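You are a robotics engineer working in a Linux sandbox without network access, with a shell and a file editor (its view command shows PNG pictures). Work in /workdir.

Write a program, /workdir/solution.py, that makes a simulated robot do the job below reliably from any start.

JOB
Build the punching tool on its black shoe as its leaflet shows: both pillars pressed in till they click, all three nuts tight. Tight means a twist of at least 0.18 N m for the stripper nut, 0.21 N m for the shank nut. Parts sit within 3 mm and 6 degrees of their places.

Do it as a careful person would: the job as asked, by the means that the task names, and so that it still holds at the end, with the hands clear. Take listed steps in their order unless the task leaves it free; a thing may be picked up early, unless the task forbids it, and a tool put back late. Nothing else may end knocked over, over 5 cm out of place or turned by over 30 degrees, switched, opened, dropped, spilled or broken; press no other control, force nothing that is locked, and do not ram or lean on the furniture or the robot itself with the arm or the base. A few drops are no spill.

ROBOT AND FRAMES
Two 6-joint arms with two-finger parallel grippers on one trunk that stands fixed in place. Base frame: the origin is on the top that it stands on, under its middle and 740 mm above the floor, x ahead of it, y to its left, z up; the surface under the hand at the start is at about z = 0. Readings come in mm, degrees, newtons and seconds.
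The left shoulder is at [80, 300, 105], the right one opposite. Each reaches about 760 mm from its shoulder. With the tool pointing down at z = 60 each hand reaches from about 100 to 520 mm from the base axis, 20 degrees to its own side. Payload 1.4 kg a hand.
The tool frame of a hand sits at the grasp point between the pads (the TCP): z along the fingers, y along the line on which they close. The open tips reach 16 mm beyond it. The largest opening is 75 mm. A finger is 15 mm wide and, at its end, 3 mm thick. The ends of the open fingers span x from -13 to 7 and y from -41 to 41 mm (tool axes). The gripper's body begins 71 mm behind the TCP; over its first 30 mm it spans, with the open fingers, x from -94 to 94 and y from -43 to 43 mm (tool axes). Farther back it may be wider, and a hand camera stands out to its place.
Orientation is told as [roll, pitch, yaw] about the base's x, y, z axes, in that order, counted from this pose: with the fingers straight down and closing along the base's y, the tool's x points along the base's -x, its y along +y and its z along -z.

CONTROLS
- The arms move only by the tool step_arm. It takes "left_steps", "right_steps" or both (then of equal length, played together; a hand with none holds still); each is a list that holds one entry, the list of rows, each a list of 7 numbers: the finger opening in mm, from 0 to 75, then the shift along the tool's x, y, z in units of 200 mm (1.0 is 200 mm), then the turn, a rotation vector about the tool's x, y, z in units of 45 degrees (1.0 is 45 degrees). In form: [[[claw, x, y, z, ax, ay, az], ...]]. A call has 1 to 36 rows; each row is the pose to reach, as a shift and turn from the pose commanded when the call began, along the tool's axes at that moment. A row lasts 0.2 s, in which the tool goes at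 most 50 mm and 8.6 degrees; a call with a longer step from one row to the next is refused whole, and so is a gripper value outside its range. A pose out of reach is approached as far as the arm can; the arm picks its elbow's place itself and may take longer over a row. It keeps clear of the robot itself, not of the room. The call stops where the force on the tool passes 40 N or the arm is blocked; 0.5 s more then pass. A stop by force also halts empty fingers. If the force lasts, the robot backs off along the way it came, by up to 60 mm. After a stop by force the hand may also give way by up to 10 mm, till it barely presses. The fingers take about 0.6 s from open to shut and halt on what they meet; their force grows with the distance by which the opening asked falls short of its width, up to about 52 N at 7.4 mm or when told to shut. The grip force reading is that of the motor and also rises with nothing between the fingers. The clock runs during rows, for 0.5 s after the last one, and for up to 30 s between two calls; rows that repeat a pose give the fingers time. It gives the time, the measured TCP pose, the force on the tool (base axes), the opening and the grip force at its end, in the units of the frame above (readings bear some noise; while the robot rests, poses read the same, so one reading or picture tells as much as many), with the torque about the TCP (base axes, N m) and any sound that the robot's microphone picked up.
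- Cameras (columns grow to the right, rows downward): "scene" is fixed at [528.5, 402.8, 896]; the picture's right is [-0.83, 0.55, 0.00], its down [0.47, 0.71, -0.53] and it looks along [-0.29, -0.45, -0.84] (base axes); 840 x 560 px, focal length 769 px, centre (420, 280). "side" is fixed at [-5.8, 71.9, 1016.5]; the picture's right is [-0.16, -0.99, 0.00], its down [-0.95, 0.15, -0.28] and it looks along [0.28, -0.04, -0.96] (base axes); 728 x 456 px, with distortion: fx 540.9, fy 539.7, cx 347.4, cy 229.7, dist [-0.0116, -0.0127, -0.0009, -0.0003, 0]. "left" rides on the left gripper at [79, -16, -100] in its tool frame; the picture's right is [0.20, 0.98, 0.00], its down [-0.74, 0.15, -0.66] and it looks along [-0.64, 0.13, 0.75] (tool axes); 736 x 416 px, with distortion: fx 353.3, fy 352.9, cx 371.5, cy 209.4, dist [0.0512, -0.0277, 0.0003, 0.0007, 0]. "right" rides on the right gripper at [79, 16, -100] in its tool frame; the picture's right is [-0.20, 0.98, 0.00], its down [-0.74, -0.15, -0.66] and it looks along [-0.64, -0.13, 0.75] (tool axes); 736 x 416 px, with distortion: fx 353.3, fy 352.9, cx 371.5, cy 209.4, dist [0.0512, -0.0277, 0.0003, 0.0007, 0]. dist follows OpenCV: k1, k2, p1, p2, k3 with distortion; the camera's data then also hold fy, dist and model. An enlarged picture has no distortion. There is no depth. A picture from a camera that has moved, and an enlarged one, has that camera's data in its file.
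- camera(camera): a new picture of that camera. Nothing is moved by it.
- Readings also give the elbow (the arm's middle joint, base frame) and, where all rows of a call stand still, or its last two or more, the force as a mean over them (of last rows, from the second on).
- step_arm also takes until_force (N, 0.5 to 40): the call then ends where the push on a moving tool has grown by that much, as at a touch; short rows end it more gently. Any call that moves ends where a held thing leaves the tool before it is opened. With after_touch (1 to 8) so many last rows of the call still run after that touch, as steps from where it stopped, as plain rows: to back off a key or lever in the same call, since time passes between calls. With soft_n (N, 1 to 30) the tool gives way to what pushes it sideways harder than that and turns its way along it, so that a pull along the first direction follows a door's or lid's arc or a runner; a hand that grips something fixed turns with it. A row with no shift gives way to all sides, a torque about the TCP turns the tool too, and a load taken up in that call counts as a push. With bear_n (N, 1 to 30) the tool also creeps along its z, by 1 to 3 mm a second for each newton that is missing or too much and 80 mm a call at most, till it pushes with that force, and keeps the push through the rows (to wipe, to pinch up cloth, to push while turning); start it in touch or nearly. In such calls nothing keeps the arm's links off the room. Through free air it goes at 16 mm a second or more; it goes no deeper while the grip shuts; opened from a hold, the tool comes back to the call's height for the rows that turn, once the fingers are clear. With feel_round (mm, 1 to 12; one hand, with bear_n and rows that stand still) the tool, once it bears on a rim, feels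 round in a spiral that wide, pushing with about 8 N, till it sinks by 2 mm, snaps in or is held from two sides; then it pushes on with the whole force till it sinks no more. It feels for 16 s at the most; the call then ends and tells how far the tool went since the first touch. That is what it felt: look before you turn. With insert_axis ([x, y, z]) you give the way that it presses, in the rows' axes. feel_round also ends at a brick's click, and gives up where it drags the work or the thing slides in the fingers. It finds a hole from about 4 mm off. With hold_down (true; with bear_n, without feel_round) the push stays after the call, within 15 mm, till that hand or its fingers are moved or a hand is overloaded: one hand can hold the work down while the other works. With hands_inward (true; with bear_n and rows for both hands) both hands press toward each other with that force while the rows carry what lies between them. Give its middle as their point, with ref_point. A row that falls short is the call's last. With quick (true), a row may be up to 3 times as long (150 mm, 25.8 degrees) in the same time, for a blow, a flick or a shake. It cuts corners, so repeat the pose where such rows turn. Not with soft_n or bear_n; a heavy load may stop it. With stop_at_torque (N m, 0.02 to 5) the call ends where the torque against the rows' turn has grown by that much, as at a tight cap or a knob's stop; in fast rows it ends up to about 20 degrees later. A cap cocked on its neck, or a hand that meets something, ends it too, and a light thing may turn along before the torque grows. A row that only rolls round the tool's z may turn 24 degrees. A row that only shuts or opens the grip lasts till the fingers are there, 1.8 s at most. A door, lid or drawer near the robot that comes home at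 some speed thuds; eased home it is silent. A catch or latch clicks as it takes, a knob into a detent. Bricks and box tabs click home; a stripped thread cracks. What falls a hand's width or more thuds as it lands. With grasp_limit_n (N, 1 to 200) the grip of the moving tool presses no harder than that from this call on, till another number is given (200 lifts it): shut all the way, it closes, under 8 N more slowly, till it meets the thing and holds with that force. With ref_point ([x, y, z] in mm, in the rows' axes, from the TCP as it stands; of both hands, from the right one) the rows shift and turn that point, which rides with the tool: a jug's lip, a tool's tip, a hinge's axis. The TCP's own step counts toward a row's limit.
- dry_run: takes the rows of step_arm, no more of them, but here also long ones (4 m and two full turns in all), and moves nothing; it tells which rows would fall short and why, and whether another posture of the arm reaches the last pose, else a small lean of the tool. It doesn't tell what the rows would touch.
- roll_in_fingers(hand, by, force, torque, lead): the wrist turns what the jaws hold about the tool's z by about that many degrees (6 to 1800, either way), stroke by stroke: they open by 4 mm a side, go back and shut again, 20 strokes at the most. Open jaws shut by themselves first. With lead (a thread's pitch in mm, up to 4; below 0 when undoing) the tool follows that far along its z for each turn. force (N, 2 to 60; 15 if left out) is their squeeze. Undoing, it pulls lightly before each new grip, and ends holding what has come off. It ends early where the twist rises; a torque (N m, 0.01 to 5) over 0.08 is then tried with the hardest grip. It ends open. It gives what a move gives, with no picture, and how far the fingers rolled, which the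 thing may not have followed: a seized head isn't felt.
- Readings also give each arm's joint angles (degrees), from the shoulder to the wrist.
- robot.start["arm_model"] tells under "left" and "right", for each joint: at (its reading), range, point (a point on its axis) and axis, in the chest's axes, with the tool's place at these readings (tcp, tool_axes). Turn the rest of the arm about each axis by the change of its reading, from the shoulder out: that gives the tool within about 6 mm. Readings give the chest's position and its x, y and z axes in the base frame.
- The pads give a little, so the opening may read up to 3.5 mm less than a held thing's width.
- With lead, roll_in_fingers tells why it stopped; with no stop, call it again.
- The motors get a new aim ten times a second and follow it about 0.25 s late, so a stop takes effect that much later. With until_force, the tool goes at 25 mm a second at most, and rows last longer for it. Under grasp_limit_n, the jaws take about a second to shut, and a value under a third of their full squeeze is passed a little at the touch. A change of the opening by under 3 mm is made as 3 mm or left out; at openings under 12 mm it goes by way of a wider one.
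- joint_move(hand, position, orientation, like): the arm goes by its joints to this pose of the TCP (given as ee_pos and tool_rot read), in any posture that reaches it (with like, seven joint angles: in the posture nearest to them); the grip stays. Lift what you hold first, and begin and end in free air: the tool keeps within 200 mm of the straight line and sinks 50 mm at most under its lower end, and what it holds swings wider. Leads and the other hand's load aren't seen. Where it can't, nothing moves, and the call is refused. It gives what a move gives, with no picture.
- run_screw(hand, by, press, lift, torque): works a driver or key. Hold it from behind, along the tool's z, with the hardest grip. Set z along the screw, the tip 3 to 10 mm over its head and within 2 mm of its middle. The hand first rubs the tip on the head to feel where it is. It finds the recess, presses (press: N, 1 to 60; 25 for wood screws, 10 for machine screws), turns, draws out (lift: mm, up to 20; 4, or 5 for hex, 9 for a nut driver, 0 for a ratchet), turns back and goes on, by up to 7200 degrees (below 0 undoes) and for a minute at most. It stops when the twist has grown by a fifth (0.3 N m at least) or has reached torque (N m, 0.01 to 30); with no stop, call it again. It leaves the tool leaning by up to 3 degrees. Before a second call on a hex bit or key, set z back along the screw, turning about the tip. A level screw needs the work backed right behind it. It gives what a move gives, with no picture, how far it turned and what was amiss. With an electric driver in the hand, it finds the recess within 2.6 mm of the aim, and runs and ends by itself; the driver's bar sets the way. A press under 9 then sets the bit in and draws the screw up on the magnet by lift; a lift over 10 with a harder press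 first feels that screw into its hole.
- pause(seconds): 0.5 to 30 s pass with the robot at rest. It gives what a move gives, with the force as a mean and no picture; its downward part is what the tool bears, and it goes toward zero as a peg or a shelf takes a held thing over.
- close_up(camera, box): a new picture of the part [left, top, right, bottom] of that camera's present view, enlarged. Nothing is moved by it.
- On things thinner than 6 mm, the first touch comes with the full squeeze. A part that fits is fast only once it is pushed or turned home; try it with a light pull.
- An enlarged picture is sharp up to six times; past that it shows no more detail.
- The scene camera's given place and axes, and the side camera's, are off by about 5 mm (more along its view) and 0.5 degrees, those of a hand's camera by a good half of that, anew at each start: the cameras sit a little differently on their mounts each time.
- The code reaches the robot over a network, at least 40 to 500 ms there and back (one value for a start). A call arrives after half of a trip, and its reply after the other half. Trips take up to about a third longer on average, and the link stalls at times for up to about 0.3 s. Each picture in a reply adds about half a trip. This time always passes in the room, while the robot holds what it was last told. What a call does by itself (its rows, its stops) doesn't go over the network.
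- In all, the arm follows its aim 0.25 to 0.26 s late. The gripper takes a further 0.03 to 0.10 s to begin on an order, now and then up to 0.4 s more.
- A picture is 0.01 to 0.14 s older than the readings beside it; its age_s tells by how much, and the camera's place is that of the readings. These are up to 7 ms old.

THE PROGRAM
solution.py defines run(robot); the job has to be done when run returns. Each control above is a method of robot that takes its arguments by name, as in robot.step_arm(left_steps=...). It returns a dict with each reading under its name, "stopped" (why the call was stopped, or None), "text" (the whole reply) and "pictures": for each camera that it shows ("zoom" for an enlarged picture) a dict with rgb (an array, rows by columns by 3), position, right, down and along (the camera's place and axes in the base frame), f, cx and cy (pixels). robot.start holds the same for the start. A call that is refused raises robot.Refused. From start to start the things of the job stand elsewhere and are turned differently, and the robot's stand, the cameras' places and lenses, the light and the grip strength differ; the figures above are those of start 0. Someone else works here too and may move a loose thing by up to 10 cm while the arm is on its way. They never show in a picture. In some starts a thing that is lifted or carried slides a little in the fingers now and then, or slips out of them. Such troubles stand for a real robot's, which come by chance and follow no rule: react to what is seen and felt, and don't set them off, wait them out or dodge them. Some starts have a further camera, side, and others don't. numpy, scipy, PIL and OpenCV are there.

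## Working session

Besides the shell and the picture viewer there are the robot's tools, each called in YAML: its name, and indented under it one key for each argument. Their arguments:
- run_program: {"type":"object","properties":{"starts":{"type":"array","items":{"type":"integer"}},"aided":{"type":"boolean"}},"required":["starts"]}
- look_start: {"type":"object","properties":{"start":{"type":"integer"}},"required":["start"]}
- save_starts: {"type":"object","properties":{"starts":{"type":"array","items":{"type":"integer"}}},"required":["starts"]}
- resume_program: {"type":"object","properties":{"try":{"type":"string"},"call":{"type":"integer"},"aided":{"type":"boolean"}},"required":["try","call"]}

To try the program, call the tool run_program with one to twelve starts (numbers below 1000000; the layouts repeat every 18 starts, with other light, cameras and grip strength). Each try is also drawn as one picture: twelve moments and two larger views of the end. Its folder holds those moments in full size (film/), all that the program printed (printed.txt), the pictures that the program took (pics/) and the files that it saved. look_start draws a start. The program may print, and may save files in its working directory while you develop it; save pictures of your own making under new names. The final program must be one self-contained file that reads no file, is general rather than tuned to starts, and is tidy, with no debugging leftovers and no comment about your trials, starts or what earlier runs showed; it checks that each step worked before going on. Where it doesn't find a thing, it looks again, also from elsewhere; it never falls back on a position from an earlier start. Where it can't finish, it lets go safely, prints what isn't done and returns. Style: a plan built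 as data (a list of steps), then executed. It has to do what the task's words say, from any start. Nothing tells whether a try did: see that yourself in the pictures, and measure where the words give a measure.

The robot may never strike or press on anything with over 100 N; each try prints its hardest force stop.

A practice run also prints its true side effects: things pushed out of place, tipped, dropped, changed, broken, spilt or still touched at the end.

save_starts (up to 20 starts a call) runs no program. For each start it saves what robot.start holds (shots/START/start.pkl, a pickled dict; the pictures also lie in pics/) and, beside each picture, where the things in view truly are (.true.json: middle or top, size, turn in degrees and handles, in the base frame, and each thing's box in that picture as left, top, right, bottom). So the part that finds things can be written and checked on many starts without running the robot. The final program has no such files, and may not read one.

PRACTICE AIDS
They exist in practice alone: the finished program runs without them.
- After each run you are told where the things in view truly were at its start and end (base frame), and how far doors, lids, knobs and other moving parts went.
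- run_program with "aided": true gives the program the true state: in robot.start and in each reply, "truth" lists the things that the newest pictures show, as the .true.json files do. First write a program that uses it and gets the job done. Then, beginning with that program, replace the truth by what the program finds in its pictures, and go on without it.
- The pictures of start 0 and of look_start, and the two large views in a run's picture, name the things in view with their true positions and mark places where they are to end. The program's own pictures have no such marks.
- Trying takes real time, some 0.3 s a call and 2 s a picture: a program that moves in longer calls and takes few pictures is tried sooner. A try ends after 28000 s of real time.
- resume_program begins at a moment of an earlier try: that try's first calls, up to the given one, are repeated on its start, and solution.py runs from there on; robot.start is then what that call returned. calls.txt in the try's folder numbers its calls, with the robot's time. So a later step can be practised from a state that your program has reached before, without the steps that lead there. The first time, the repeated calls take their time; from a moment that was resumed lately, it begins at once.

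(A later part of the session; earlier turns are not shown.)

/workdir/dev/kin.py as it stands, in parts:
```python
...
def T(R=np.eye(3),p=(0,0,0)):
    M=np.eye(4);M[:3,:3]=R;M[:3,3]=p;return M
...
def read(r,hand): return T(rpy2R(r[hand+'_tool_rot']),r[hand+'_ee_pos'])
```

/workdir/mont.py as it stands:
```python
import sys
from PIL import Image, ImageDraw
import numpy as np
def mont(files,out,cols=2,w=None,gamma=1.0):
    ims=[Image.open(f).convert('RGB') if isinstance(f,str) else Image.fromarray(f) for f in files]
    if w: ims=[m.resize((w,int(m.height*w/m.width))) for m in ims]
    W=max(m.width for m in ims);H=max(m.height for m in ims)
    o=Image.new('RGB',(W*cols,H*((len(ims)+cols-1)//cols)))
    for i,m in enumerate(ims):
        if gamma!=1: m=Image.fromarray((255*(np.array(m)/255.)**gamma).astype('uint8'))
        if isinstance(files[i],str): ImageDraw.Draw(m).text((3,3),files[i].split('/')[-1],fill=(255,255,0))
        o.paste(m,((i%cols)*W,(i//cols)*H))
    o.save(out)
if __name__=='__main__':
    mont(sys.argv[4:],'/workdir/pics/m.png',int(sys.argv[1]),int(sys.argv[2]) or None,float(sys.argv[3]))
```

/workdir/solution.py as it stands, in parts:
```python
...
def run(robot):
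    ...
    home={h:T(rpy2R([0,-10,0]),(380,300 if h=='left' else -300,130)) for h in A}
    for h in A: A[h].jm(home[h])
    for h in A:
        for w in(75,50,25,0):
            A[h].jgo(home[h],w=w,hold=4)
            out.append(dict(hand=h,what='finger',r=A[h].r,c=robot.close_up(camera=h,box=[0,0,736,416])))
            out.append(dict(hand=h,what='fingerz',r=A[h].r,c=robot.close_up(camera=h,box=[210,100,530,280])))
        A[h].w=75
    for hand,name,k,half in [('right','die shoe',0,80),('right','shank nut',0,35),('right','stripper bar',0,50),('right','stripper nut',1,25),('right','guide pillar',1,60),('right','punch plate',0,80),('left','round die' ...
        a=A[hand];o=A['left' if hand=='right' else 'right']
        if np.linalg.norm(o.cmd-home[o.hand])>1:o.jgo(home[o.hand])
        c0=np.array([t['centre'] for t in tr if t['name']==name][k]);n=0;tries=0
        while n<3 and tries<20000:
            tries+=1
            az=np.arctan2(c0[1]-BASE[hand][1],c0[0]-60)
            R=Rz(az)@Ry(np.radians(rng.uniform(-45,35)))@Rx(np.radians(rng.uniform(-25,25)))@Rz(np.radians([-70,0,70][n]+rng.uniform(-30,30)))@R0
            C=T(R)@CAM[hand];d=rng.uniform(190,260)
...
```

View /workdir/pics/m.png

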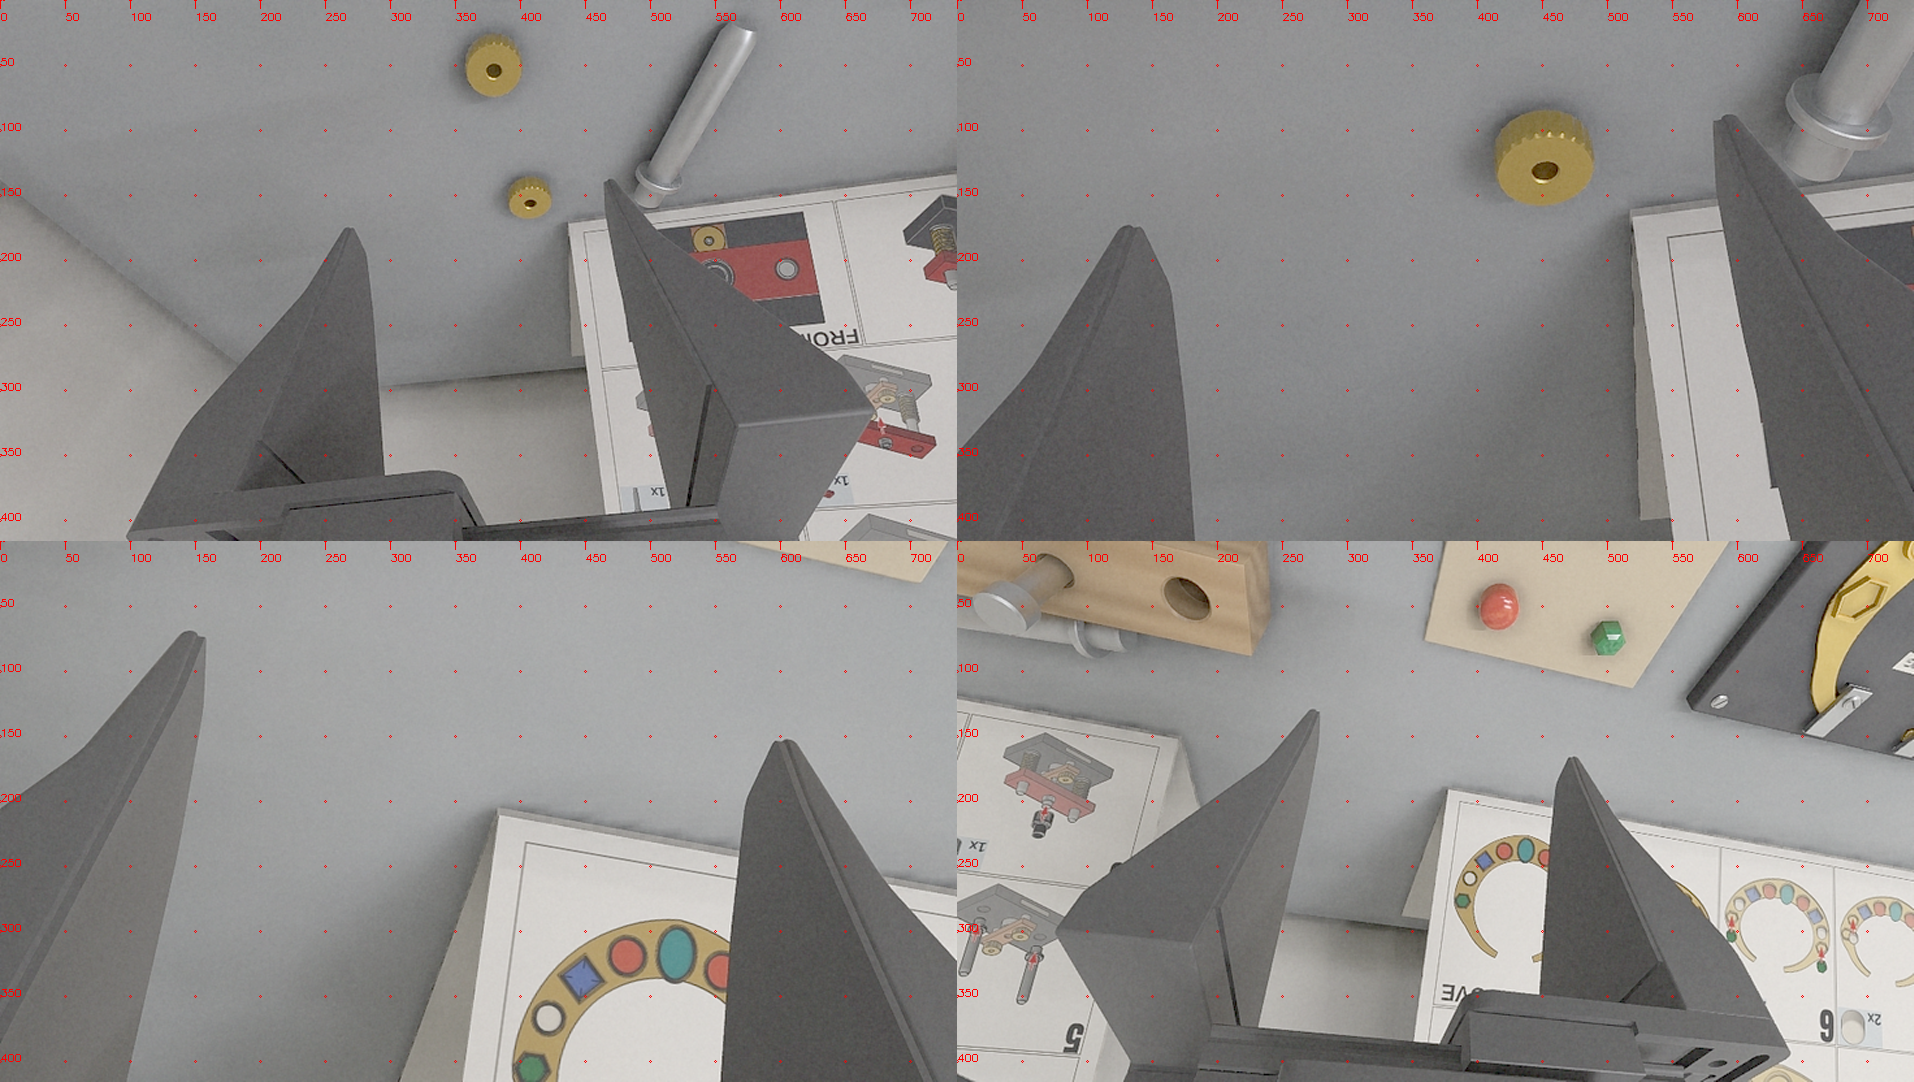

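View /workdir/pics/m1.png

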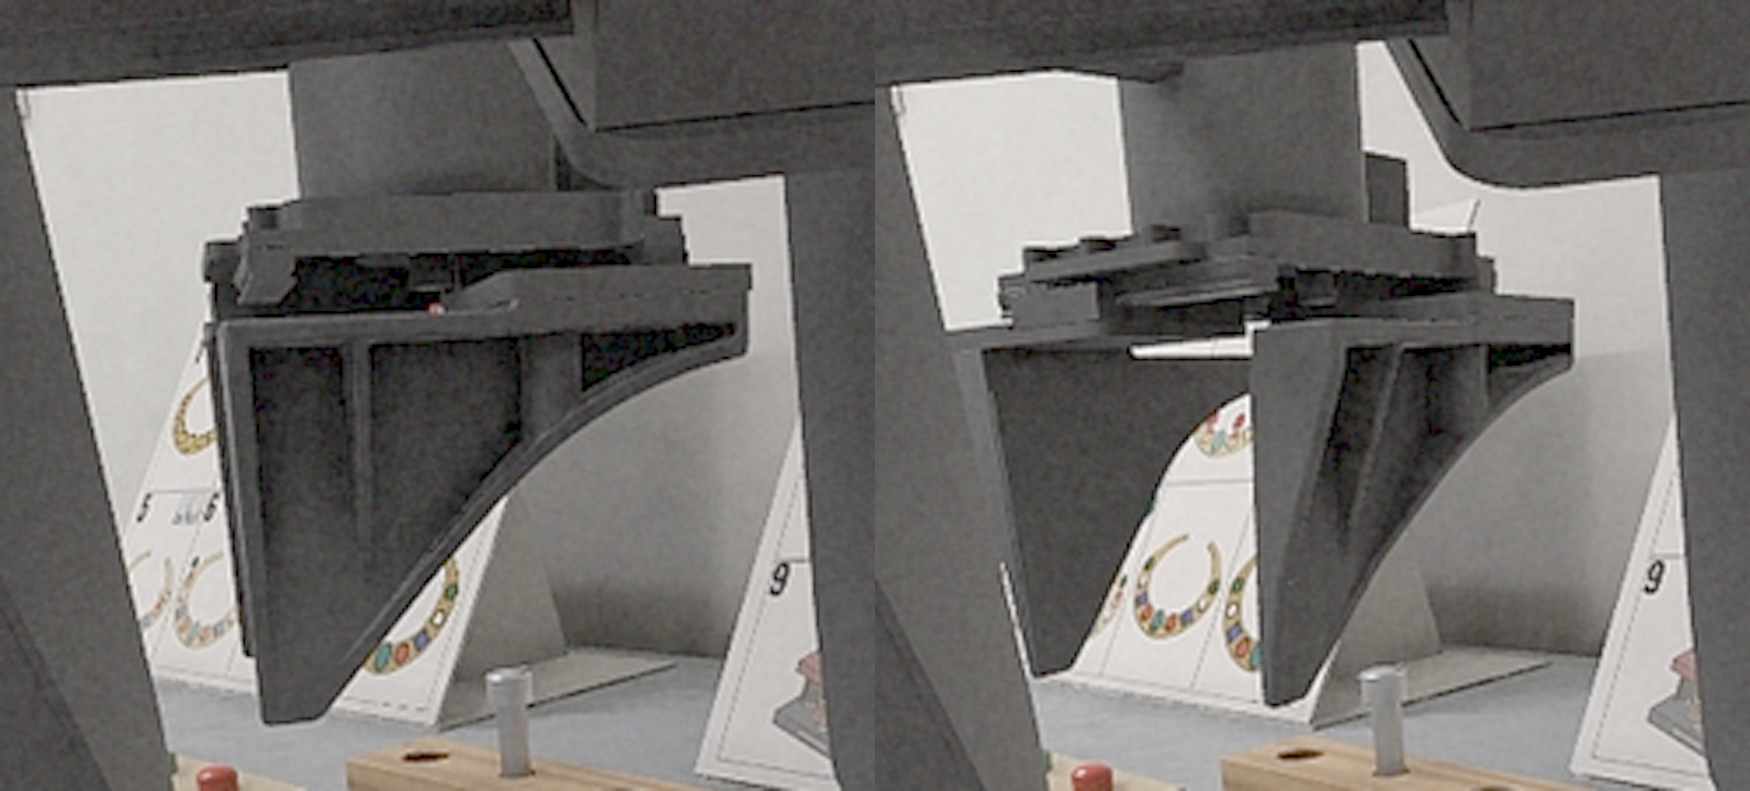

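```bash
cd /workdir; python3 - <<'EOF'
import pickle,sys,cv2
sys.path.insert(0,'dev')
from x0 import *
s,o=pickle.load(open('runs/005_start0/out.pkl','rb'))
def ray(i,u,v):
    e=o[i];c=e['c']['pictures']['zoom'];h=e['hand']
    C=T(np.array([c['right'],c['down'],c['along']]).T,c['position']);X=np.linalg.inv(read(e['r'],h))@C
    return X[:3,3],X[:3,:3]@[(u-c['cx'])/c['f'],(v-c['cy'])/c['f'],1]
def ony(i,u,v,y):
    p,d=ray(i,u,v);return (p+d*(y-p[1])/d[1]).round(1)
def onx(i,u,v,x):
    p,d=ray(i,u,v);return (p+d*(x-p[0])/d[0]).round(1)
def tri(obs):
    A=np.zeros((3,3));b=np.zeros(3)
    for i,u,v,sh in obs:
        p,d=ray(i,u,v);p=p-[0,sh,0];d/=np.linalg.norm(d);M=np.eye(3)-np.outer(d,d);A+=M;b+=M@p
    return np.linalg.solve(A,b).round(2)
print('R tip -y',tri([(9,140,175,-37.45),(15,1089-736,965-832,0)]))
print('R tip +y',tri([(9,583,93,37.45),(15,1089-736,965-832,0)]))
print('R both',tri([(9,583,93,37.45),(9,140,175,-37.45)]))
print('L both',tri([(1,157,74,-37.45),(1,596,155,37.45)]))
for n,a in dict(back=(9,164,221,-37.45),b2=(9,182,416,-37.45),b3=(8,295,365,-37.45),backL=(1,573,202,37.45),b2L=(1,556,416,37.45),b3L=(0,448,350,37.45)).items(): print(n,ony(*a))
print('kink',tri([(9,678,187,37.45),(15,1136-736,1066-832,0)]),tri([(9,48,290,-37.45),(15,1042-736,1078-832,0)]))
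print('kink2',tri([(8,645,278,37.45),(14,466,1138-832,0)]),tri([(8,143,327,-37.45),(14,272,1152-832,0)]))
print('base',tri([(8,672,316,37.45),(12,540,745-416,12.55)]),tri([(8,567,326,37.45),(12,444,758-416,12.55)]),tri([(8,98,411,-37.45),(14,256,1231-832,0)]))
print('rail',tri([(8,335,362,-37.45),(14,530,1176-832,0)]),tri([(8,185,377,-37.45),(14,345,1192-832,0)]))
EOF
```

```text
R tip -y [ 5.75 -2.   14.92]
R tip +y [ 5.93 -2.03 15.22]
R both [ 5.65 -2.03 14.98]
L both [ 8.77 -0.18 18.8 ]
back [ -2.4 -37.4  11.3]
b2 [-24.1 -37.4 -14.3]
b3 [-41.8 -37.4 -38.7]
backL [-2.5 37.4 19.5]
b2L [-26.4  37.4 -10.7]
b3L [-42.2  37.4 -31.4]
kink [  6.03   5.12 -12.34] [  9.23  -7.15 -16.25]
kink2 [  6.51  22.47 -52.87] [  3.19 -25.88 -47.9 ]
base [  4.9   23.66 -60.14] [  5.38   3.89 -60.65] [  5.85 -23.51 -69.28]
rail [ 10.56  31.96 -65.77] [  6.01  -4.78 -63.23]
```

```bash
mkdir -p /workdir/src && cd /workdir/src && cat > a_geom.py <<'EOF'
"""Build the punching tool on its shoe, step by step as its leaflet shows.

Lengths are in mm and angles in radians; a pose is a 4 x 4 matrix in the base frame.
"""
import itertools
import re

import cv2
import numpy as np
from numpy.linalg import inv, norm
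from scipy.spatial import ConvexHull
from scipy.spatial.transform import Rotation

DEG = np.pi / 180
UP = np.array([0., 0., 1.])


class Trouble(Exception):
    """A step did not work out."""


# ---------------------------------------------------------------- poses

def shift(x=0., y=0., z=0.):
    out = np.zeros(np.broadcast(x, y, z).shape + (4, 4)) + np.eye(4)
    out[..., 0, 3], out[..., 1, 3], out[..., 2, 3] = x, y, z
    return out


def turn(axis, angle):
    """Rotation about the axis 'x', 'y' or 'z'; an array of angles gives a stack of poses."""
    i, j = {'x': (1, 2), 'y': (2, 0), 'z': (0, 1)}[axis]
    out = np.zeros(np.shape(angle) + (4, 4)) + np.eye(4)
    out[..., i, i] = out[..., j, j] = np.cos(angle)
    out[..., j, i] = np.sin(angle)
    out[..., i, j] = -np.sin(angle)
    return out


def pose_of(rotation, position):
    out = np.eye(4)
    out[:3, :3], out[:3, 3] = rotation, position
    return out


def nudge(step):
    """The pose for a step of six numbers: a shift and a rotation vector."""
    return pose_of(cv2.Rodrigues(np.array(step[3:6], float))[0], step[:3])


def step_of(pose):
    return np.r_[pose[:3, 3], Rotation.from_matrix(pose[:3, :3]).as_rotvec()]


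def carry(pose, points):
    return points @ np.swapaxes(pose[..., :3, :3], -1, -2) + pose[..., None, :3, 3]


def unit(vector):
    return vector / (norm(vector, axis=-1, keepdims=True) + 1e-12)


def wrap(angle, period=2 * np.pi):
    return (angle + period / 2) % period - period / 2


def angle_between(a, b):
    return np.arccos(np.clip(np.sum(unit(a) * unit(b), -1), -1, 1))


def swing(a, b):
    """The smallest rotation that takes direction a to direction b."""
    return nudge(np.r_[0, 0, 0, unit(np.cross(a, b)) * angle_between(a, b)])


# ---------------------------------------------------------------- the arms' kinematics

SHOULDERS = {'left': np.array([60., 300., 105.]), 'right': np.array([60., -300., 105.])}
SHOULDER_OUT, UPPER_ARM, FOREARM, WRIST, HAND = 20., 264., (-60., 245.), 74., (44., 0., 166.25)
JOINT_LOW = np.array([-148, -88, 2, -88, -88, -118]) * DEG
JOINT_HIGH = np.array([148, 118, 175, 88, 88, 118]) * DEG
TOOL_DOWN = np.diag([-1., 1., -1., 1.])


def links(side, q):
    """Poses of the turret, upper arm, forearm, wrist, wrist's crossing and tool."""
    q = np.moveaxis(np.asarray(q, float), -1, 0)
    turret = shift(*SHOULDERS[side]) @ turn('z', q[0])
    upper = turret @ shift(x=SHOULDER_OUT) @ turn('y', q[1])
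    fore = upper @ shift(z=UPPER_ARM) @ turn('y', q[2])
    wrist = fore @ shift(x=FOREARM[0], z=FOREARM[1]) @ turn('y', q[3])
    crossing = wrist @ shift(z=WRIST) @ turn('x', q[4])
    return turret, upper, fore, wrist, crossing, crossing @ turn('z', q[5]) @ shift(*HAND)


def forward(side, q):
    return links(side, q)[-1]


def joints_for(side, tool):
    """Joint angles (elbow up) for one tool pose or a stack; NaN where it is too far."""
    centre = tool[..., :3, 3] - tool[..., :3, :3] @ np.array(HAND) - SHOULDERS[side]
    heading = np.arctan2(centre[..., 1], centre[..., 0])
    local = turn('z', -heading) @ tool
    pitch = np.arctan2(local[..., 0, 2], local[..., 2, 2]) % (2 * np.pi)
    out = np.hypot(centre[..., 0], centre[..., 1]) - SHOULDER_OUT - WRIST * np.sin(pitch)
    high = centre[..., 2] - WRIST * np.cos(pitch)
    fore = np.hypot(*FOREARM)
    cos = (out ** 2 + high ** 2 - UPPER_ARM ** 2 - fore ** 2) / (2 * UPPER_ARM * fore)
    bend = np.arccos(np.where(abs(cos) <= 1, cos, np.nan))
    lean = np.arctan2(out, high) - np.arctan2(fore * np.sin(bend), UPPER_ARM + fore * cos)
    elbow = bend + np.arctan2(-FOREARM[0], FOREARM[1])
    return np.stack([heading, lean, elbow, pitch - lean - elbow,
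                     -np.arcsin(np.clip(local[..., 1, 2], -1, 1)),
                     np.arctan2(local[..., 1, 0], local[..., 1, 1])], -1)


def joint_room(q):
    """How far the nearest joint is from its end; a stretched elbow counts as an end."""
    room = np.minimum(q - JOINT_LOW, JOINT_HIGH - q).min(-1)
    return np.nan_to_num(np.minimum(room, (q[..., 2] - 24 * DEG) / 2), nan=-1.)

EOF
cat > b_shape.py <<'EOF'

# ---------------------------------------------------------------- shapes

class Shape:
    """A body of cones and convex hulls, with the edges that a camera can see on it."""

    def __init__(self, pitch=2.):
        self.pitch = pitch
        self.cones, self.hulls, self.outlined = [], [], []
        self.points, self.tangents = np.zeros((0, 3)), np.zeros((0, 3))
        self.corners = np.zeros((0, 3))

    def add_edge(self, points, tangents):
        self.points = np.vstack([self.points, points])
        self.tangents = np.vstack([self.tangents, np.broadcast_to(tangents, points.shape)])
        return self

    def spaced(self, a, b):
        count = max(2, int(norm(b - a) / self.pitch))
        return a + np.outer((np.arange(count) + .5) / count, b - a)

    def line(self, *corners):
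        corners = np.array(corners, float)
        for a, b in zip(corners, corners[1:]):
            self.add_edge(self.spaced(a, b), unit(b - a))
        return self

    def ring(self, radius, z, x=0., y=0.):
        angle = np.linspace(0, 2 * np.pi, max(14, int(7 * radius / self.pitch)), endpoint=False)
        cos, sin = np.cos(angle), np.sin(angle)
        return self.add_edge(np.c_[x + radius * cos, y + radius * sin, z + 0 * cos],
                             np.c_[-sin, cos, 0 * cos])

    def lathe(self, profile, x=0., y=0., rings=None):
        """A turned body from (radius, z) pairs; rings picks the pairs that show as an edge."""
        for k, (radius, z) in enumerate(profile):
            if rings is None or k in rings:
                self.ring(radius, z, x, y)
            box = [(x + i * radius, y + j * radius, z) for i in (-1, 1) for j in (-1, 1)]
            self.corners = np.vstack([self.corners, box])
        self.cones += [(x, y, z0, r0, z1, r1)
                       for (r0, z0), (r1, z1) in zip(profile, profile[1:]) if z1 > z0]
        return self

    def hull(self, corners):
        corners = np.array(corners, float)
        self.hulls.append(np.unique(ConvexHull(corners).equations.round(5), axis=0))
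        self.corners = np.vstack([self.corners, corners])
        return self

    def block(self, low, high, edges=True):
        corners = np.array(list(itertools.product(*zip(low, high))), float)
        for a, b in itertools.combinations(corners, 2):
            if edges and np.sum(a != b) == 1:
                self.line(a, b)
        return self.hull(corners)

    def hides(self, eye, points, swell=0.):
        """Which points the body hides from the eye, all in the body's own frame."""
        hidden = np.zeros(len(points), bool)
        way = eye - points
        with np.errstate(divide='ignore', invalid='ignore'):
            for planes in self.hulls:
                outside = points @ planes[:, :3].T + planes[:, 3] - swell
                rate = way @ planes[:, :3].T + 1e-9
                cut = -outside / rate
                hidden |= (np.where(rate < 0, cut, 0).max(1).clip(0)
                           < np.where(rate > 0, cut, 1).min(1).clip(None, 1))
            for x, y, z0, r0, z1, r1 in self.cones:
                ends = (np.array([[z0 - swell], [z1 + swell]]) - points[:, 2]) / (way[:, 2] + 1e-9)
                first, last = ends.min(0).clip(0), ends.max(0).clip(None, 1)
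                slope = (r1 - r0) / (z1 - z0)
                dx, dy = points[:, 0] - x, points[:, 1] - y
                radius, growth = r0 + swell + slope * (points[:, 2] - z0), slope * way[:, 2]
                a = way[:, 0] ** 2 + way[:, 1] ** 2 - growth ** 2
                b = dx * way[:, 0] + dy * way[:, 1] - radius * growth
                t = np.stack([first, last, np.clip(-b / a, first, last)])
                inside = a * t * t + 2 * b * t + dx * dx + dy * dy - radius ** 2 < 0
                hidden |= (first < last) & inside.any(0)
        return hidden

    def edges(self, eye):
        """Points and tangents of the edges and outlines that are in view of the eye."""
        points, tangents = [self.points], [self.tangents]
        for x, y, z0, r0, z1, r1 in self.cones:
            cos = (r0 + (r1 - r0) * (eye[2] - z0) / (z1 - z0)) / (np.hypot(eye[0] - x, eye[1] - y) + 1e-9)
            for sign in (-1, 1) if abs(cos) < 1 and z1 - z0 > 2.5 else ():
                angle = np.arctan2(eye[1] - y, eye[0] - x) + sign * np.arccos(cos)
                a, b = (np.array([x + r * np.cos(angle), y + r * np.sin(angle), z])
                        for r, z in ((r0, z0), (r1, z1)))
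                points.append(self.spaced(a, b))
                tangents.append(np.broadcast_to(unit(b - a), points[-1].shape))
        points, tangents = np.vstack(points), np.vstack(tangents)
        seen = ~self.hides(eye, points, -.2)
        return points[seen], tangents[seen]

    def distance(self, points):
        """Distance of the points from the body (a lower bound near corners), below 0 inside."""
        out = np.full(points.shape[:-1], np.inf)
        for planes in self.hulls:
            out = np.minimum(out, (points @ planes[:, :3].T + planes[:, 3]).max(-1))
        for x, y, z0, r0, z1, r1 in self.cones:
            radial = np.hypot(points[..., 0] - x, points[..., 1] - y) - max(r0, r1)
            axial = abs(points[..., 2] - (z0 + z1) / 2) - (z1 - z0) / 2
            out = np.minimum(out, np.where((radial > 0) & (axial > 0), np.hypot(radial, axial),
                                           np.maximum(radial, axial)))
        return out

EOF
cat > d_view.py <<'EOF'

# ---------------------------------------------------------------- pictures and fitting shapes to them

class View:
    """One picture, free of distortion. pose is the camera's: x right, y down, z ahead."""

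    def __init__(self, picture):
        rgb = picture['rgb']
        self.f, self.centre = picture['f'], np.array([picture['cx'], picture['cy']]) - .5
        if picture.get('dist') is not None:
            lens = np.array([[self.f, 0, self.centre[0]], [0, picture['fy'], self.centre[1]], [0, 0, 1]])
            plain = lens.copy()
            plain[1, 1] = self.f
            rgb = cv2.undistort(rgb, lens, np.array(picture['dist'], float), None, plain)
        self.image = np.log(rgb.astype(np.float32) + 14)
        self.size = np.array(rgb.shape[1::-1])
        axes = np.array([picture['right'], picture['down'], picture['along']]).T
        self.given = pose_of(Rotation.from_matrix(axes).as_matrix(), picture['position'])
        self.pose = self.given
        self.screens = []  # (shape, its pose from the camera, margin) of the robot's own parts
        self.answers = {}

    def project(self, points):
        """Pixels of points that are given in the camera's frame."""
        return self.f * points[..., :2] / np.maximum(points[..., 2:], 1.) + self.centre

    def shows(self, points, screens=(), border=3):
        pixels = self.project(points)
        seen = (points[:, 2] > 10) & ((pixels > border) & (pixels < self.size - 1 - border)).all(1)
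        for shape, pose, margin in [*self.screens, *screens]:
            if seen.any():
                back = inv(pose)
                seen[seen] = ~shape.hides(back[:3, 3], carry(back, points[seen]), margin)
        return seen

    def outline(self, shape, pose, screens=(), own=False):
        """The visible edge points of a shape at a pose (from the camera), their pixels and normals."""
        points, tangents = shape.edges(inv(pose)[:3, 3])
        ahead = carry(pose, points)
        seen = self.shows(ahead, screens) if not own else (self.project(ahead) < self.size - 4).all(1)
        points, ahead, tangents = points[seen], ahead[seen], tangents[seen] @ pose[:3, :3].T
        along = tangents[:, :2] - ahead[:, :2] * tangents[:, 2:] / ahead[:, 2:]
        keep = norm(along, axis=1) > .25
        return points[keep], ahead[keep], unit(along[keep, ::-1] * [-1, 1])

    def find_edges(self, pixels, normals, reach):
        """For each pixel, the offset along its normal to the likeliest edge, and that edge's clearness."""
        stride = max(1., reach / 14)
        count = int(np.ceil(reach / stride)) + 3
        image = self.blurred(.6 * round(stride) + .15)
        offsets = np.arange(-count, count + 1) * stride
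        grid = (pixels[:, None, None] + offsets[:, None, None] * normals[:, None, None]
                + np.arange(-3, 4)[:, None] * stride * (normals[:, ::-1] * [1, -1])[:, None, None])
        grid = grid.reshape(len(pixels), -1, 2).astype(np.float32)
        samples = cv2.remap(image, grid, None, cv2.INTER_LINEAR, borderMode=cv2.BORDER_REPLICATE)
        profile = samples.reshape(len(pixels), len(offsets), -1, 3).mean(2)
        slope = norm(profile[:, 2:] - profile[:, :-2], axis=2)
        before, middle, after = slope[:, :-2], slope[:, 1:-1], slope[:, 2:]
        floor = max(.045, 2.2 * np.percentile(slope, 30))
        clear = np.where((middle >= before) & (middle > after), middle ** 2 / (middle ** 2 + floor ** 2), 0)
        offsets = offsets[2:-2]
        best = np.argmax(clear * middle ** .25 * np.exp(-.7 * (offsets / reach) ** 2), 1)
        pick = np.arange(len(pixels)), best
        bend = np.minimum(before[pick] - 2 * middle[pick] + after[pick], -1e-6)
        return offsets[best] + stride * np.clip((before[pick] - after[pick]) / (2 * bend), -.5, .5), clear[pick]

    def blurred(self, sigma):
        if sigma not in self.answers:
            self.answers[sigma] = cv2.GaussianBlur(self.image, (0, 0), sigma)
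        return self.answers[sigma]

    def edge_maps(self, scale):
        """How clearly an edge runs through each cell of scale x scale pixels, for 8 directions."""
        if ('edges', scale) not in self.answers:
            image = cv2.GaussianBlur(self.image, (0, 0), .55 * scale + .25)
            image = image[scale // 2::scale, scale // 2::scale]
            gx, gy = (cv2.Sobel(image, cv2.CV_32F, k, 1 - k) / 4 for k in (1, 0))
            floor = max(.05, 2.5 * float(np.median(norm(gx, axis=2))))
            maps = []
            for angle in np.arange(8) * np.pi / 8:
                cos, sin = np.float32(np.cos(angle)), np.float32(np.sin(angle))
                across = ((gx * cos + gy * sin) ** 2).sum(2)
                along = ((gy * cos - gx * sin) ** 2).sum(2)
                clear = (across - 2 * along).clip(0) / (across + along + floor ** 2)
                maps.append(np.pad(clear - .5 * cv2.blur(clear, (11, 11)), 1))
            self.answers['edges', scale] = np.array(maps, np.float32)
        return self.answers['edges', scale]

    def edge_score(self, pixels, normals, scale):
        """Looks up the edge maps; pixels outside the picture count as no edge."""
        maps = self.edge_maps(scale)
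        cells = np.rint((pixels - scale // 2) / scale + 1).astype(int)
        direction = np.rint(np.arctan2(normals[..., 1], normals[..., 0]) * 8 / np.pi).astype(int) % 8
        return maps[direction, cells[..., 1].clip(0, maps.shape[1] - 1), cells[..., 0].clip(0, maps.shape[2] - 1)]

    def best_slide(self, outlines, reach):
        """The shift in the picture, of up to reach pixels, that lays the outlines best on its edges."""
        pixels = self.project(np.vstack([o[1] for o in outlines]))
        normals = np.vstack([o[2] for o in outlines])
        if len(pixels) < 8:
            return np.zeros(2)
        thin, scale = 1 + len(pixels) // 260, int(np.clip(reach // 22, 2, 6))
        steps = np.arange(-int(reach / scale), int(reach / scale) + 1) * scale
        slides = np.stack(np.meshgrid(steps, steps), -1).reshape(-1, 2)
        score = self.edge_score(pixels[::thin] + slides[:, None], normals[::thin], scale).mean(1)
        return slides[np.argmax(score * (1 - .2 * (norm(slides, axis=1) / reach) ** 2))].astype(float)


class Sighting:
    """A shape in a view; place(x) gives its pose from the camera for the unknowns x."""

    def __init__(self, view, shape, place, screens=lambda x: (), own=False):
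        self.view, self.shape, self.place, self.screens, self.own = view, shape, place, screens, own
        self.support, self.count = 0., 0

    def outline(self, x):
        return self.view.outline(self.shape, self.place(x), self.screens(x), self.own)

    def equations(self, x, reach, slide=None):
        """Rows of the linearised fit in mm: their gradients, misses and clearness."""
        view, pose = self.view, self.place(x)
        points, ahead, normals = self.outline(x)
        self.count, self.support = len(points), 0.
        if len(points) < 4:
            return np.zeros((0, len(x))), np.zeros(0), np.zeros(0), np.zeros(0)
        size = ahead[:, 2] / view.f
        if slide is None:
            miss, clear = view.find_edges(view.project(ahead), normals, max(2., reach / np.median(size)))
        else:
            miss, clear = normals @ slide, np.ones(len(points))
        push = np.c_[normals, -np.sum(normals * ahead[:, :2], 1) / ahead[:, 2]] @ pose[:3, :3]
        back = inv(pose)
        change = np.array([back @ self.place(x + step) - np.eye(4) for step in np.eye(len(x)) * 1e-5]) * 1e5
        twist = np.c_[change[:, :3, 3], change[:, 2, 1], change[:, 0, 2], change[:, 1, 0]]
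        self.support = float(np.mean(clear * (abs(miss) < np.maximum(1.2, .5 / size))))
        return np.c_[push, np.cross(points, push)] @ twist.T, miss * size, clear, np.hypot(.2, .5 * size)


def fit(sightings, start, spread, search=0., reaches=(3., 2., 1.2, .8, .6)):
    """Moves the unknowns till the shapes lie on the pictures' edges.

    spread is how uncertain the start is (deviations or a covariance), search how far in mm the
    shapes may lie from it in the pictures. Gives the unknowns and their covariance.
    """
    start = np.array(start, float)
    prior = inv(np.diag(np.square(spread)) if np.ndim(spread) == 1 else spread)
    x, known = start, prior
    for reach in ([None] if search else []) + list(reaches):
        slides = {}
        for view in {s.view for s in sightings} if reach is None else ():
            outlines = [s.outline(x) for s in sightings if s.view is view]
            depths = np.concatenate([o[1][:, 2] for o in outlines])
            if len(depths):
                slides[view] = view.best_slide(outlines, search * view.f / np.median(depths))
        rows = [s.equations(x, reach, slides.get(s.view)) for s in sightings]
        share = np.concatenate([np.full(len(r[1]), 25 / (25 + len(r[1]))) for r in rows])
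        gradient, miss, clear, noise = (np.concatenate(column) for column in zip(*rows))
        step = np.zeros(len(x))
        for narrowing in (1., .6, .4, .3):
            scale = np.maximum(noise, (reach or 8.) * narrowing)
            left = miss - gradient @ step
            weight = share * clear / (1 + (left / scale) ** 2) ** 2 / np.maximum(noise, .4 * scale) ** 2
            known = prior + gradient.T @ (weight[:, None] * gradient)
            step = np.linalg.solve(known, prior @ (start - x) + gradient.T @ (weight * miss))
        x = x + step
    for sighting in sightings:
        sighting.equations(x, .6)
    return x, inv(known)

EOF
cat > ../dev/load.py <<'EOF'
import glob,os,sys
def source(): return ''.join(open(f).read() for f in sorted(glob.glob('/workdir/src/*.py')))
def load(g):
    for f in sorted(glob.glob('/workdir/src/*.py')): exec(compile(open(f).read(),f,'exec'),g)
EOF
cat > ../dev/dbg.py <<'EOF'
import sys,pickle,json,glob,time
sys.path.insert(0,'/workdir/dev');sys.path.insert(0,'/workdir')
from load import load
load(globals())
from mont import mont
np.set_printoptions(suppress=True,linewidth=170,precision=2)
def rgb_of(view,gamma=.7): return np.ascontiguousarray((255*((np.exp(view.image)-14).clip(0,255)/255)**gamma).astype('uint8'))
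def draw(im,view,shape,pose,screens=(),col=(0,255,0),own=False):
    p,a,n=view.outline(shape,pose,screens,own)
    for u in view.project(a): cv2.circle(im,(int(u[0]*16),int(u[1]*16)),12,col,-1,cv2.LINE_AA,4)
    return im
def read_tool(r,h): 
    a=np.radians(r[h+'_tool_rot']);return shift(*r[h+'_ee_pos'])@turn('z',a[2])@turn('y',a[1])@turn('x',a[0])@TOOL_DOWN
EOF
cat > ../dev/dims.py <<'EOF'
from dbg import *
from scipy.optimize import least_squares
def shoe(d):
    s=Shape(2.5).block((-75,-45,0),(75,45,d['h'])).ring(d['rp'],d['h'])
    for k in(-1,1):
        s.ring(d['rb'],d['h'],k*d['xb']).lathe([(d['rs'],d['h']),(d['rs'],d['zs']),(d['rt'],d['zs']),(d['rt'],53.5),(2,55)],0,k*d['ys'],rings=(1,4))
    return s
def bar(d):
    s=Shape().block((-13,-43,0),(13,43,10)).ring(d['rc'],10)
    for k in(-1,1): s.ring(d['r'],10,0,k*d['y'])
    return s
def plate(d):
    s=Shape(2.5).block((-75,-22,0),(75,22,d['h'])).lathe([(d['rb'],d['h']),(d['rb'],26)],rings=(1,)).ring(d['rc'],26)
    for k in(-1,1): s.ring(d['r'],d['h'],k*d['x'])
    return s
def die(d): return Shape(1.5).lathe([(d['r'],0),(d['r'],21),(d['r2'],22)],rings=(0,2)).ring(d['ri'],22)
def nut(d): return Shape(1.5).lathe([(d['r'],0),(d['r'],d['h'])]).ring(d['ri'],d['h'])
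def spring(d): return Shape(1.5).lathe([(d['r'],2),(d['r'],d['h'])]).ring(d['ri'],d['h'])
def pillar(d): return Shape(1.5).lathe([(d['rf'],0),(d['rf'],d['z1']),(13,d['z1']),(13,d['z2']),(d['r'],d['z2']),(d['r'],d['z3']),(d['rt'],99)],rings=(0,2,3,6))
def shank(d): return Shape(1.5).lathe([(d['r'],0),(d['r'],d['z']),(d['rs'],d['z']),(d['rs'],44)],rings=(0,1,3)).ring(d['ri'],0)
def rack(d):
    s=Shape(2.5).block((-d['l'],-d['w'],0),(d['l'],d['w'],d['h'])).lathe([(d['rp'],d['h']),(d['rp'],d['zh']),(7.5,d['zh']),(7.5,69)],rings=(2,3))
    for k in(-1,1): s.ring(d['r'],d['h'],k*d['x'])
    return s
M={'die shoe':(shoe,dict(h=20,rp=15,rb=9.5,xb=52,rs=7,zs=35,rt=3,ys=29)),'stripper bar':(bar,dict(rc=5,r=4,y=29)),'punch plate':(plate,dict(h=16,rb=9,rc=5.5,r=9,x=52)),'round die':(die,dict(r=13.5,r2=12.5,ri=4)),'stripper nut':(nut,dict(r=12.3,h=14,ri=3.3)),'die spring':(spring,dict(r=12.5,h=42,ri=8.3)),'guide pillar':(pillar,dict(rf=8,z1=12,z2=16,r=8,z3=93,rt=6)),'shank nut':(shank,dict(r=14.5,z=25,rs=9,ri=10)),'round punch':(rack,dict(l=70,w=20,h=30,rp=5,zh=63,r=9,x=45))}
s,o=pickle.load(open('../runs/005_start0/out.pkl','rb'))
ims=[]
for name,k in [('die shoe',0),('shank nut',0),('stripper bar',0),('stripper nut',1),('guide pillar',1),('punch plate',0),('round die',0),('round punch',0),('die spring',0)]:
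    if len(sys.argv)>1 and name not in sys.argv[1:]: continue
    t=[t for t in s['truth'] if t['name']==name][k]
    P=shift(*t['centre'])@turn('z',t['yaw']*DEG)
    if t['tilt']: P=P@turn('x',t['tilt']*DEG)
    P=P@shift(z=-t['size'][2]/2)
    if name=='round punch':P[2,3]=0
    mk,d=M[name];d=dict(d);V=[View(e['c']['pictures']['zoom']) for e in o if e['what']==name]
    Ps=[]
    for v in V:
        best=None
        for flip in ([np.eye(4)] if not t['tilt'] else [shift(z=t['size'][2]/2)@turn('y',a*np.pi/2)@shift(z=-t['size'][2]/2) for a in range(4)]):
            X=inv(v.pose)@P@flip
            sg=Sighting(v,mk(d),lambda x:X@nudge(x))
            x,_=fit([sg],np.zeros(6),[10,10,10,.06,.06,.06],search=25,reaches=(5,4,3,3,2,2,1.2))
            if best is None or sg.support>best[0]:best=(sg.support,X@nudge(x),flip)
        Ps.append(best[1]);print(round(best[0],2),step_of(best[2])[3:],end=' ')
    P0=[p.copy() for p in Ps];keys=list(d);d0=np.array([d[k] for k in keys],float)
    for reach in(3,2.5,2,2,1.5,1.5,1,1,.7,.7,.5):
        sh=mk(d);obs=[]
        for v,X in zip(V,Ps):
            p,a,n=v.outline(sh,X);px=v.project(a);m,c=v.find_edges(px,n,max(2,reach*v.f/a[:,2].mean()));obs.append((p,n,px+n*m[:,None],c,a[:,2]/v.f))
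        # numeric derivative through nearest points of the perturbed shape
        from scipy.spatial import cKDTree
        J=[];r=[];w=[]
        for i,(v,X,(p,n,q,c,sz)) in enumerate(zip(V,Ps,obs)):
            px=v.project(carry(X,p));Ji=np.zeros((len(p),len(keys)+6*len(V)))
            for j,kk in enumerate(keys):
                p2,_=mk({**d,kk:d[kk]+1e-3}).edges(inv(X)[:3,3]);dd,ix=cKDTree(p2).query(p)
                Ji[:,j]=np.where(dd<.01,((v.project(carry(X,p2[ix]))-px)*n).sum(1)/1e-3,0)
            for j in range(6): Ji[:,len(keys)+6*i+j]=((v.project(carry(X@nudge(np.eye(6)[j]*1e-5),p))-px)*n).sum(1)/1e-5
            J.append(Ji*sz[:,None]);r.append(((q-px)*n).sum(1)*sz);w.append(c)
        J=np.vstack(J);r=np.concatenate(r);w=np.concatenate(w);st=np.zeros(J.shape[1])
        pr=np.r_[np.ones(len(keys))*.3,np.tile([.02,.02,.02,300,300,300],len(V))]
        for it in range(4):
            ww=w/(1+((r-J@st)/(reach*.5))**2)**2
            st=np.linalg.solve(J.T@(ww[:,None]*J)+np.diag(pr),J.T@(ww*r))
        for j,kk in enumerate(keys): d[kk]+=st[j]
        Ps=[X@nudge(st[len(keys)+6*i:][:6]) for i,X in enumerate(Ps)]
    print('\n',name,{k:round(float(v),2) for k,v in d.items()})
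    for v,X in zip(V,Ps):
        W=v.pose@X;print('    ',(W@[0,0,t['size'][2]/2,1])[:3]-t['centre'],np.degrees(step_of(W@inv(P))[3:]));ims.append(draw(rgb_of(v),v,mk(d),X))
mont(ims[:15],'../pics/m.png',3,640)
if len(ims)>15:mont(ims[15:],'../pics/m1.png',3,640)
EOF
cd ../dev; time python3 dims.py
```

```text
0.71 [0. 0. 0.] 0.7 [0. 0. 0.] 0.61 [0. 0. 0.] 
 die shoe {'h': 19.18, 'rp': 13.91, 'rb': 8.03, 'xb': 54.84, 'rs': 6.96, 'zs': 33.17, 'rt': 3.01, 'ys': 30.03}
     [-2.3  -3.77 -2.61] [ 0.64  2.55 -1.73]
     [-1.   -2.42 -0.78] [ 0.74  2.68 -1.7 ]
     [-0.11 -2.75 -3.21] [ 1.03  1.46 -1.38]
0.8 [-0.   -1.57 -0.  ] 0.92 [-0.   -1.57 -0.  ] 0.71 [-0.   -1.57 -0.  ] 
 shank nut {'r': 14.78, 'z': 23.4, 'rs': 9.3, 'ri': 11.3}
     [-4.68 -0.74 -2.  ] [  0.29   1.68 -91.81]
     [-4.18 -4.94 -0.05] [  0.25   1.48 -92.04]
     [-2.27 -0.43 -2.86] [  0.32   1.71 -91.98]
0.8 [0. 0. 0.] 0.85 [0. 0. 0.] 0.76 [0. 0. 0.] 
 stripper bar {'rc': 4.49, 'r': 3.66, 'y': 29.39}
     [-2.6   0.34  0.22] [ 2.41  1.13 -2.65]
     [-4.16 -3.21 -1.23] [ 0.19  1.28 -2.31]
     [-1.81  0.01 -3.05] [-0.03  2.39 -2.04]
0.69 [0. 0. 0.] 0.8 [0. 0. 0.] 0.84 [0. 0. 0.] 
 stripper nut {'r': 12.9, 'h': 9.64, 'ri': 3.46}
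     [-2.19 -1.47 -3.01] [-0.92  0.18 -0.01]
     [4.41 2.06 0.7 ] [-1.05  1.09 -0.01]
     [ 1.77 -0.84 -7.52] [0.63 3.43 0.07]
0.66 [0.   1.57 0.  ] 0.73 [0.   1.57 0.  ] 0.79 [0.   1.57 0.  ] 
 guide pillar {'rf': 8.13, 'z1': 14.15, 'z2': 18.24, 'r': 8.15, 'z3': 93.92, 'rt': 6.11}
     [ 2.77  0.21 -5.94] [ 0.97  5.29 88.54]
     [-0.17 -1.19 -6.25] [-0.73  4.48 87.68]
     [-0.77 -1.17 -6.22] [-1.36  4.15 87.48]
0.74 [0. 0. 0.] 0.63 [0. 0. 0.] 0.74 [0. 0. 0.] 
 punch plate {'h': 15.38, 'rb': 8.98, 'rc': 5.92, 'r': 8.24, 'x': 54.77}
     [-5.29 -7.24 -1.95] [-1.45  3.58 -1.56]
     [-2.21 -8.25  3.97] [-1.16  1.71 -2.33]
     [-2.09 -4.74  1.96] [-0.18  2.07 -2.49]
0.89 [0. 0. 0.] 0.87 [0. 0. 0.] 0.88 [0. 0. 0.] 
 round die {'r': 14.06, 'r2': 13.34, 'ri': 4.33}
     [-3.09 -8.   -1.82] [-5.51  0.75 -0.01]
     [-8.66 -3.98 -2.42] [-1.81 -2.02 -0.05]
     [-1.79 -9.3   3.59] [-3.78 -4.12 -0.02]
0.64 [0. 0. 0.] 0.57 [0. 0. 0.] 0.47 [0. 0. 0.] 
 round punch {'l': 72.46, 'w': 20.08, 'h': 34.03, 'rp': 5.03, 'zh': 69.02, 'r': 8.68, 'x': 48.19}
     [ 2.28 -5.83 -6.99] [-0.67 -0.24 -1.63]
     [-1.58 -4.8  -9.01] [-1.6  -0.92 -1.7 ]
     [-1.26 -9.76 -7.58] [-1.99 -1.12 -1.81]
0.69 [0. 0. 0.] 0.73 [0. 0. 0.] 0.79 [0. 0. 0.] 
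 die spring {'r': 12.29, 'h': 44.21, 'ri': 8.41}
     [-3.33 -0.76  7.12] [-6.26  2.14 -0.02]
     [-8.09 -3.56  5.97] [-5.03 -0.38  0.01]
     [-7.87 -8.47 12.71] [-4.28 -1.53  0.01]
real	0m11.316s
user	0m10.795s
sys	0m0.418s
```

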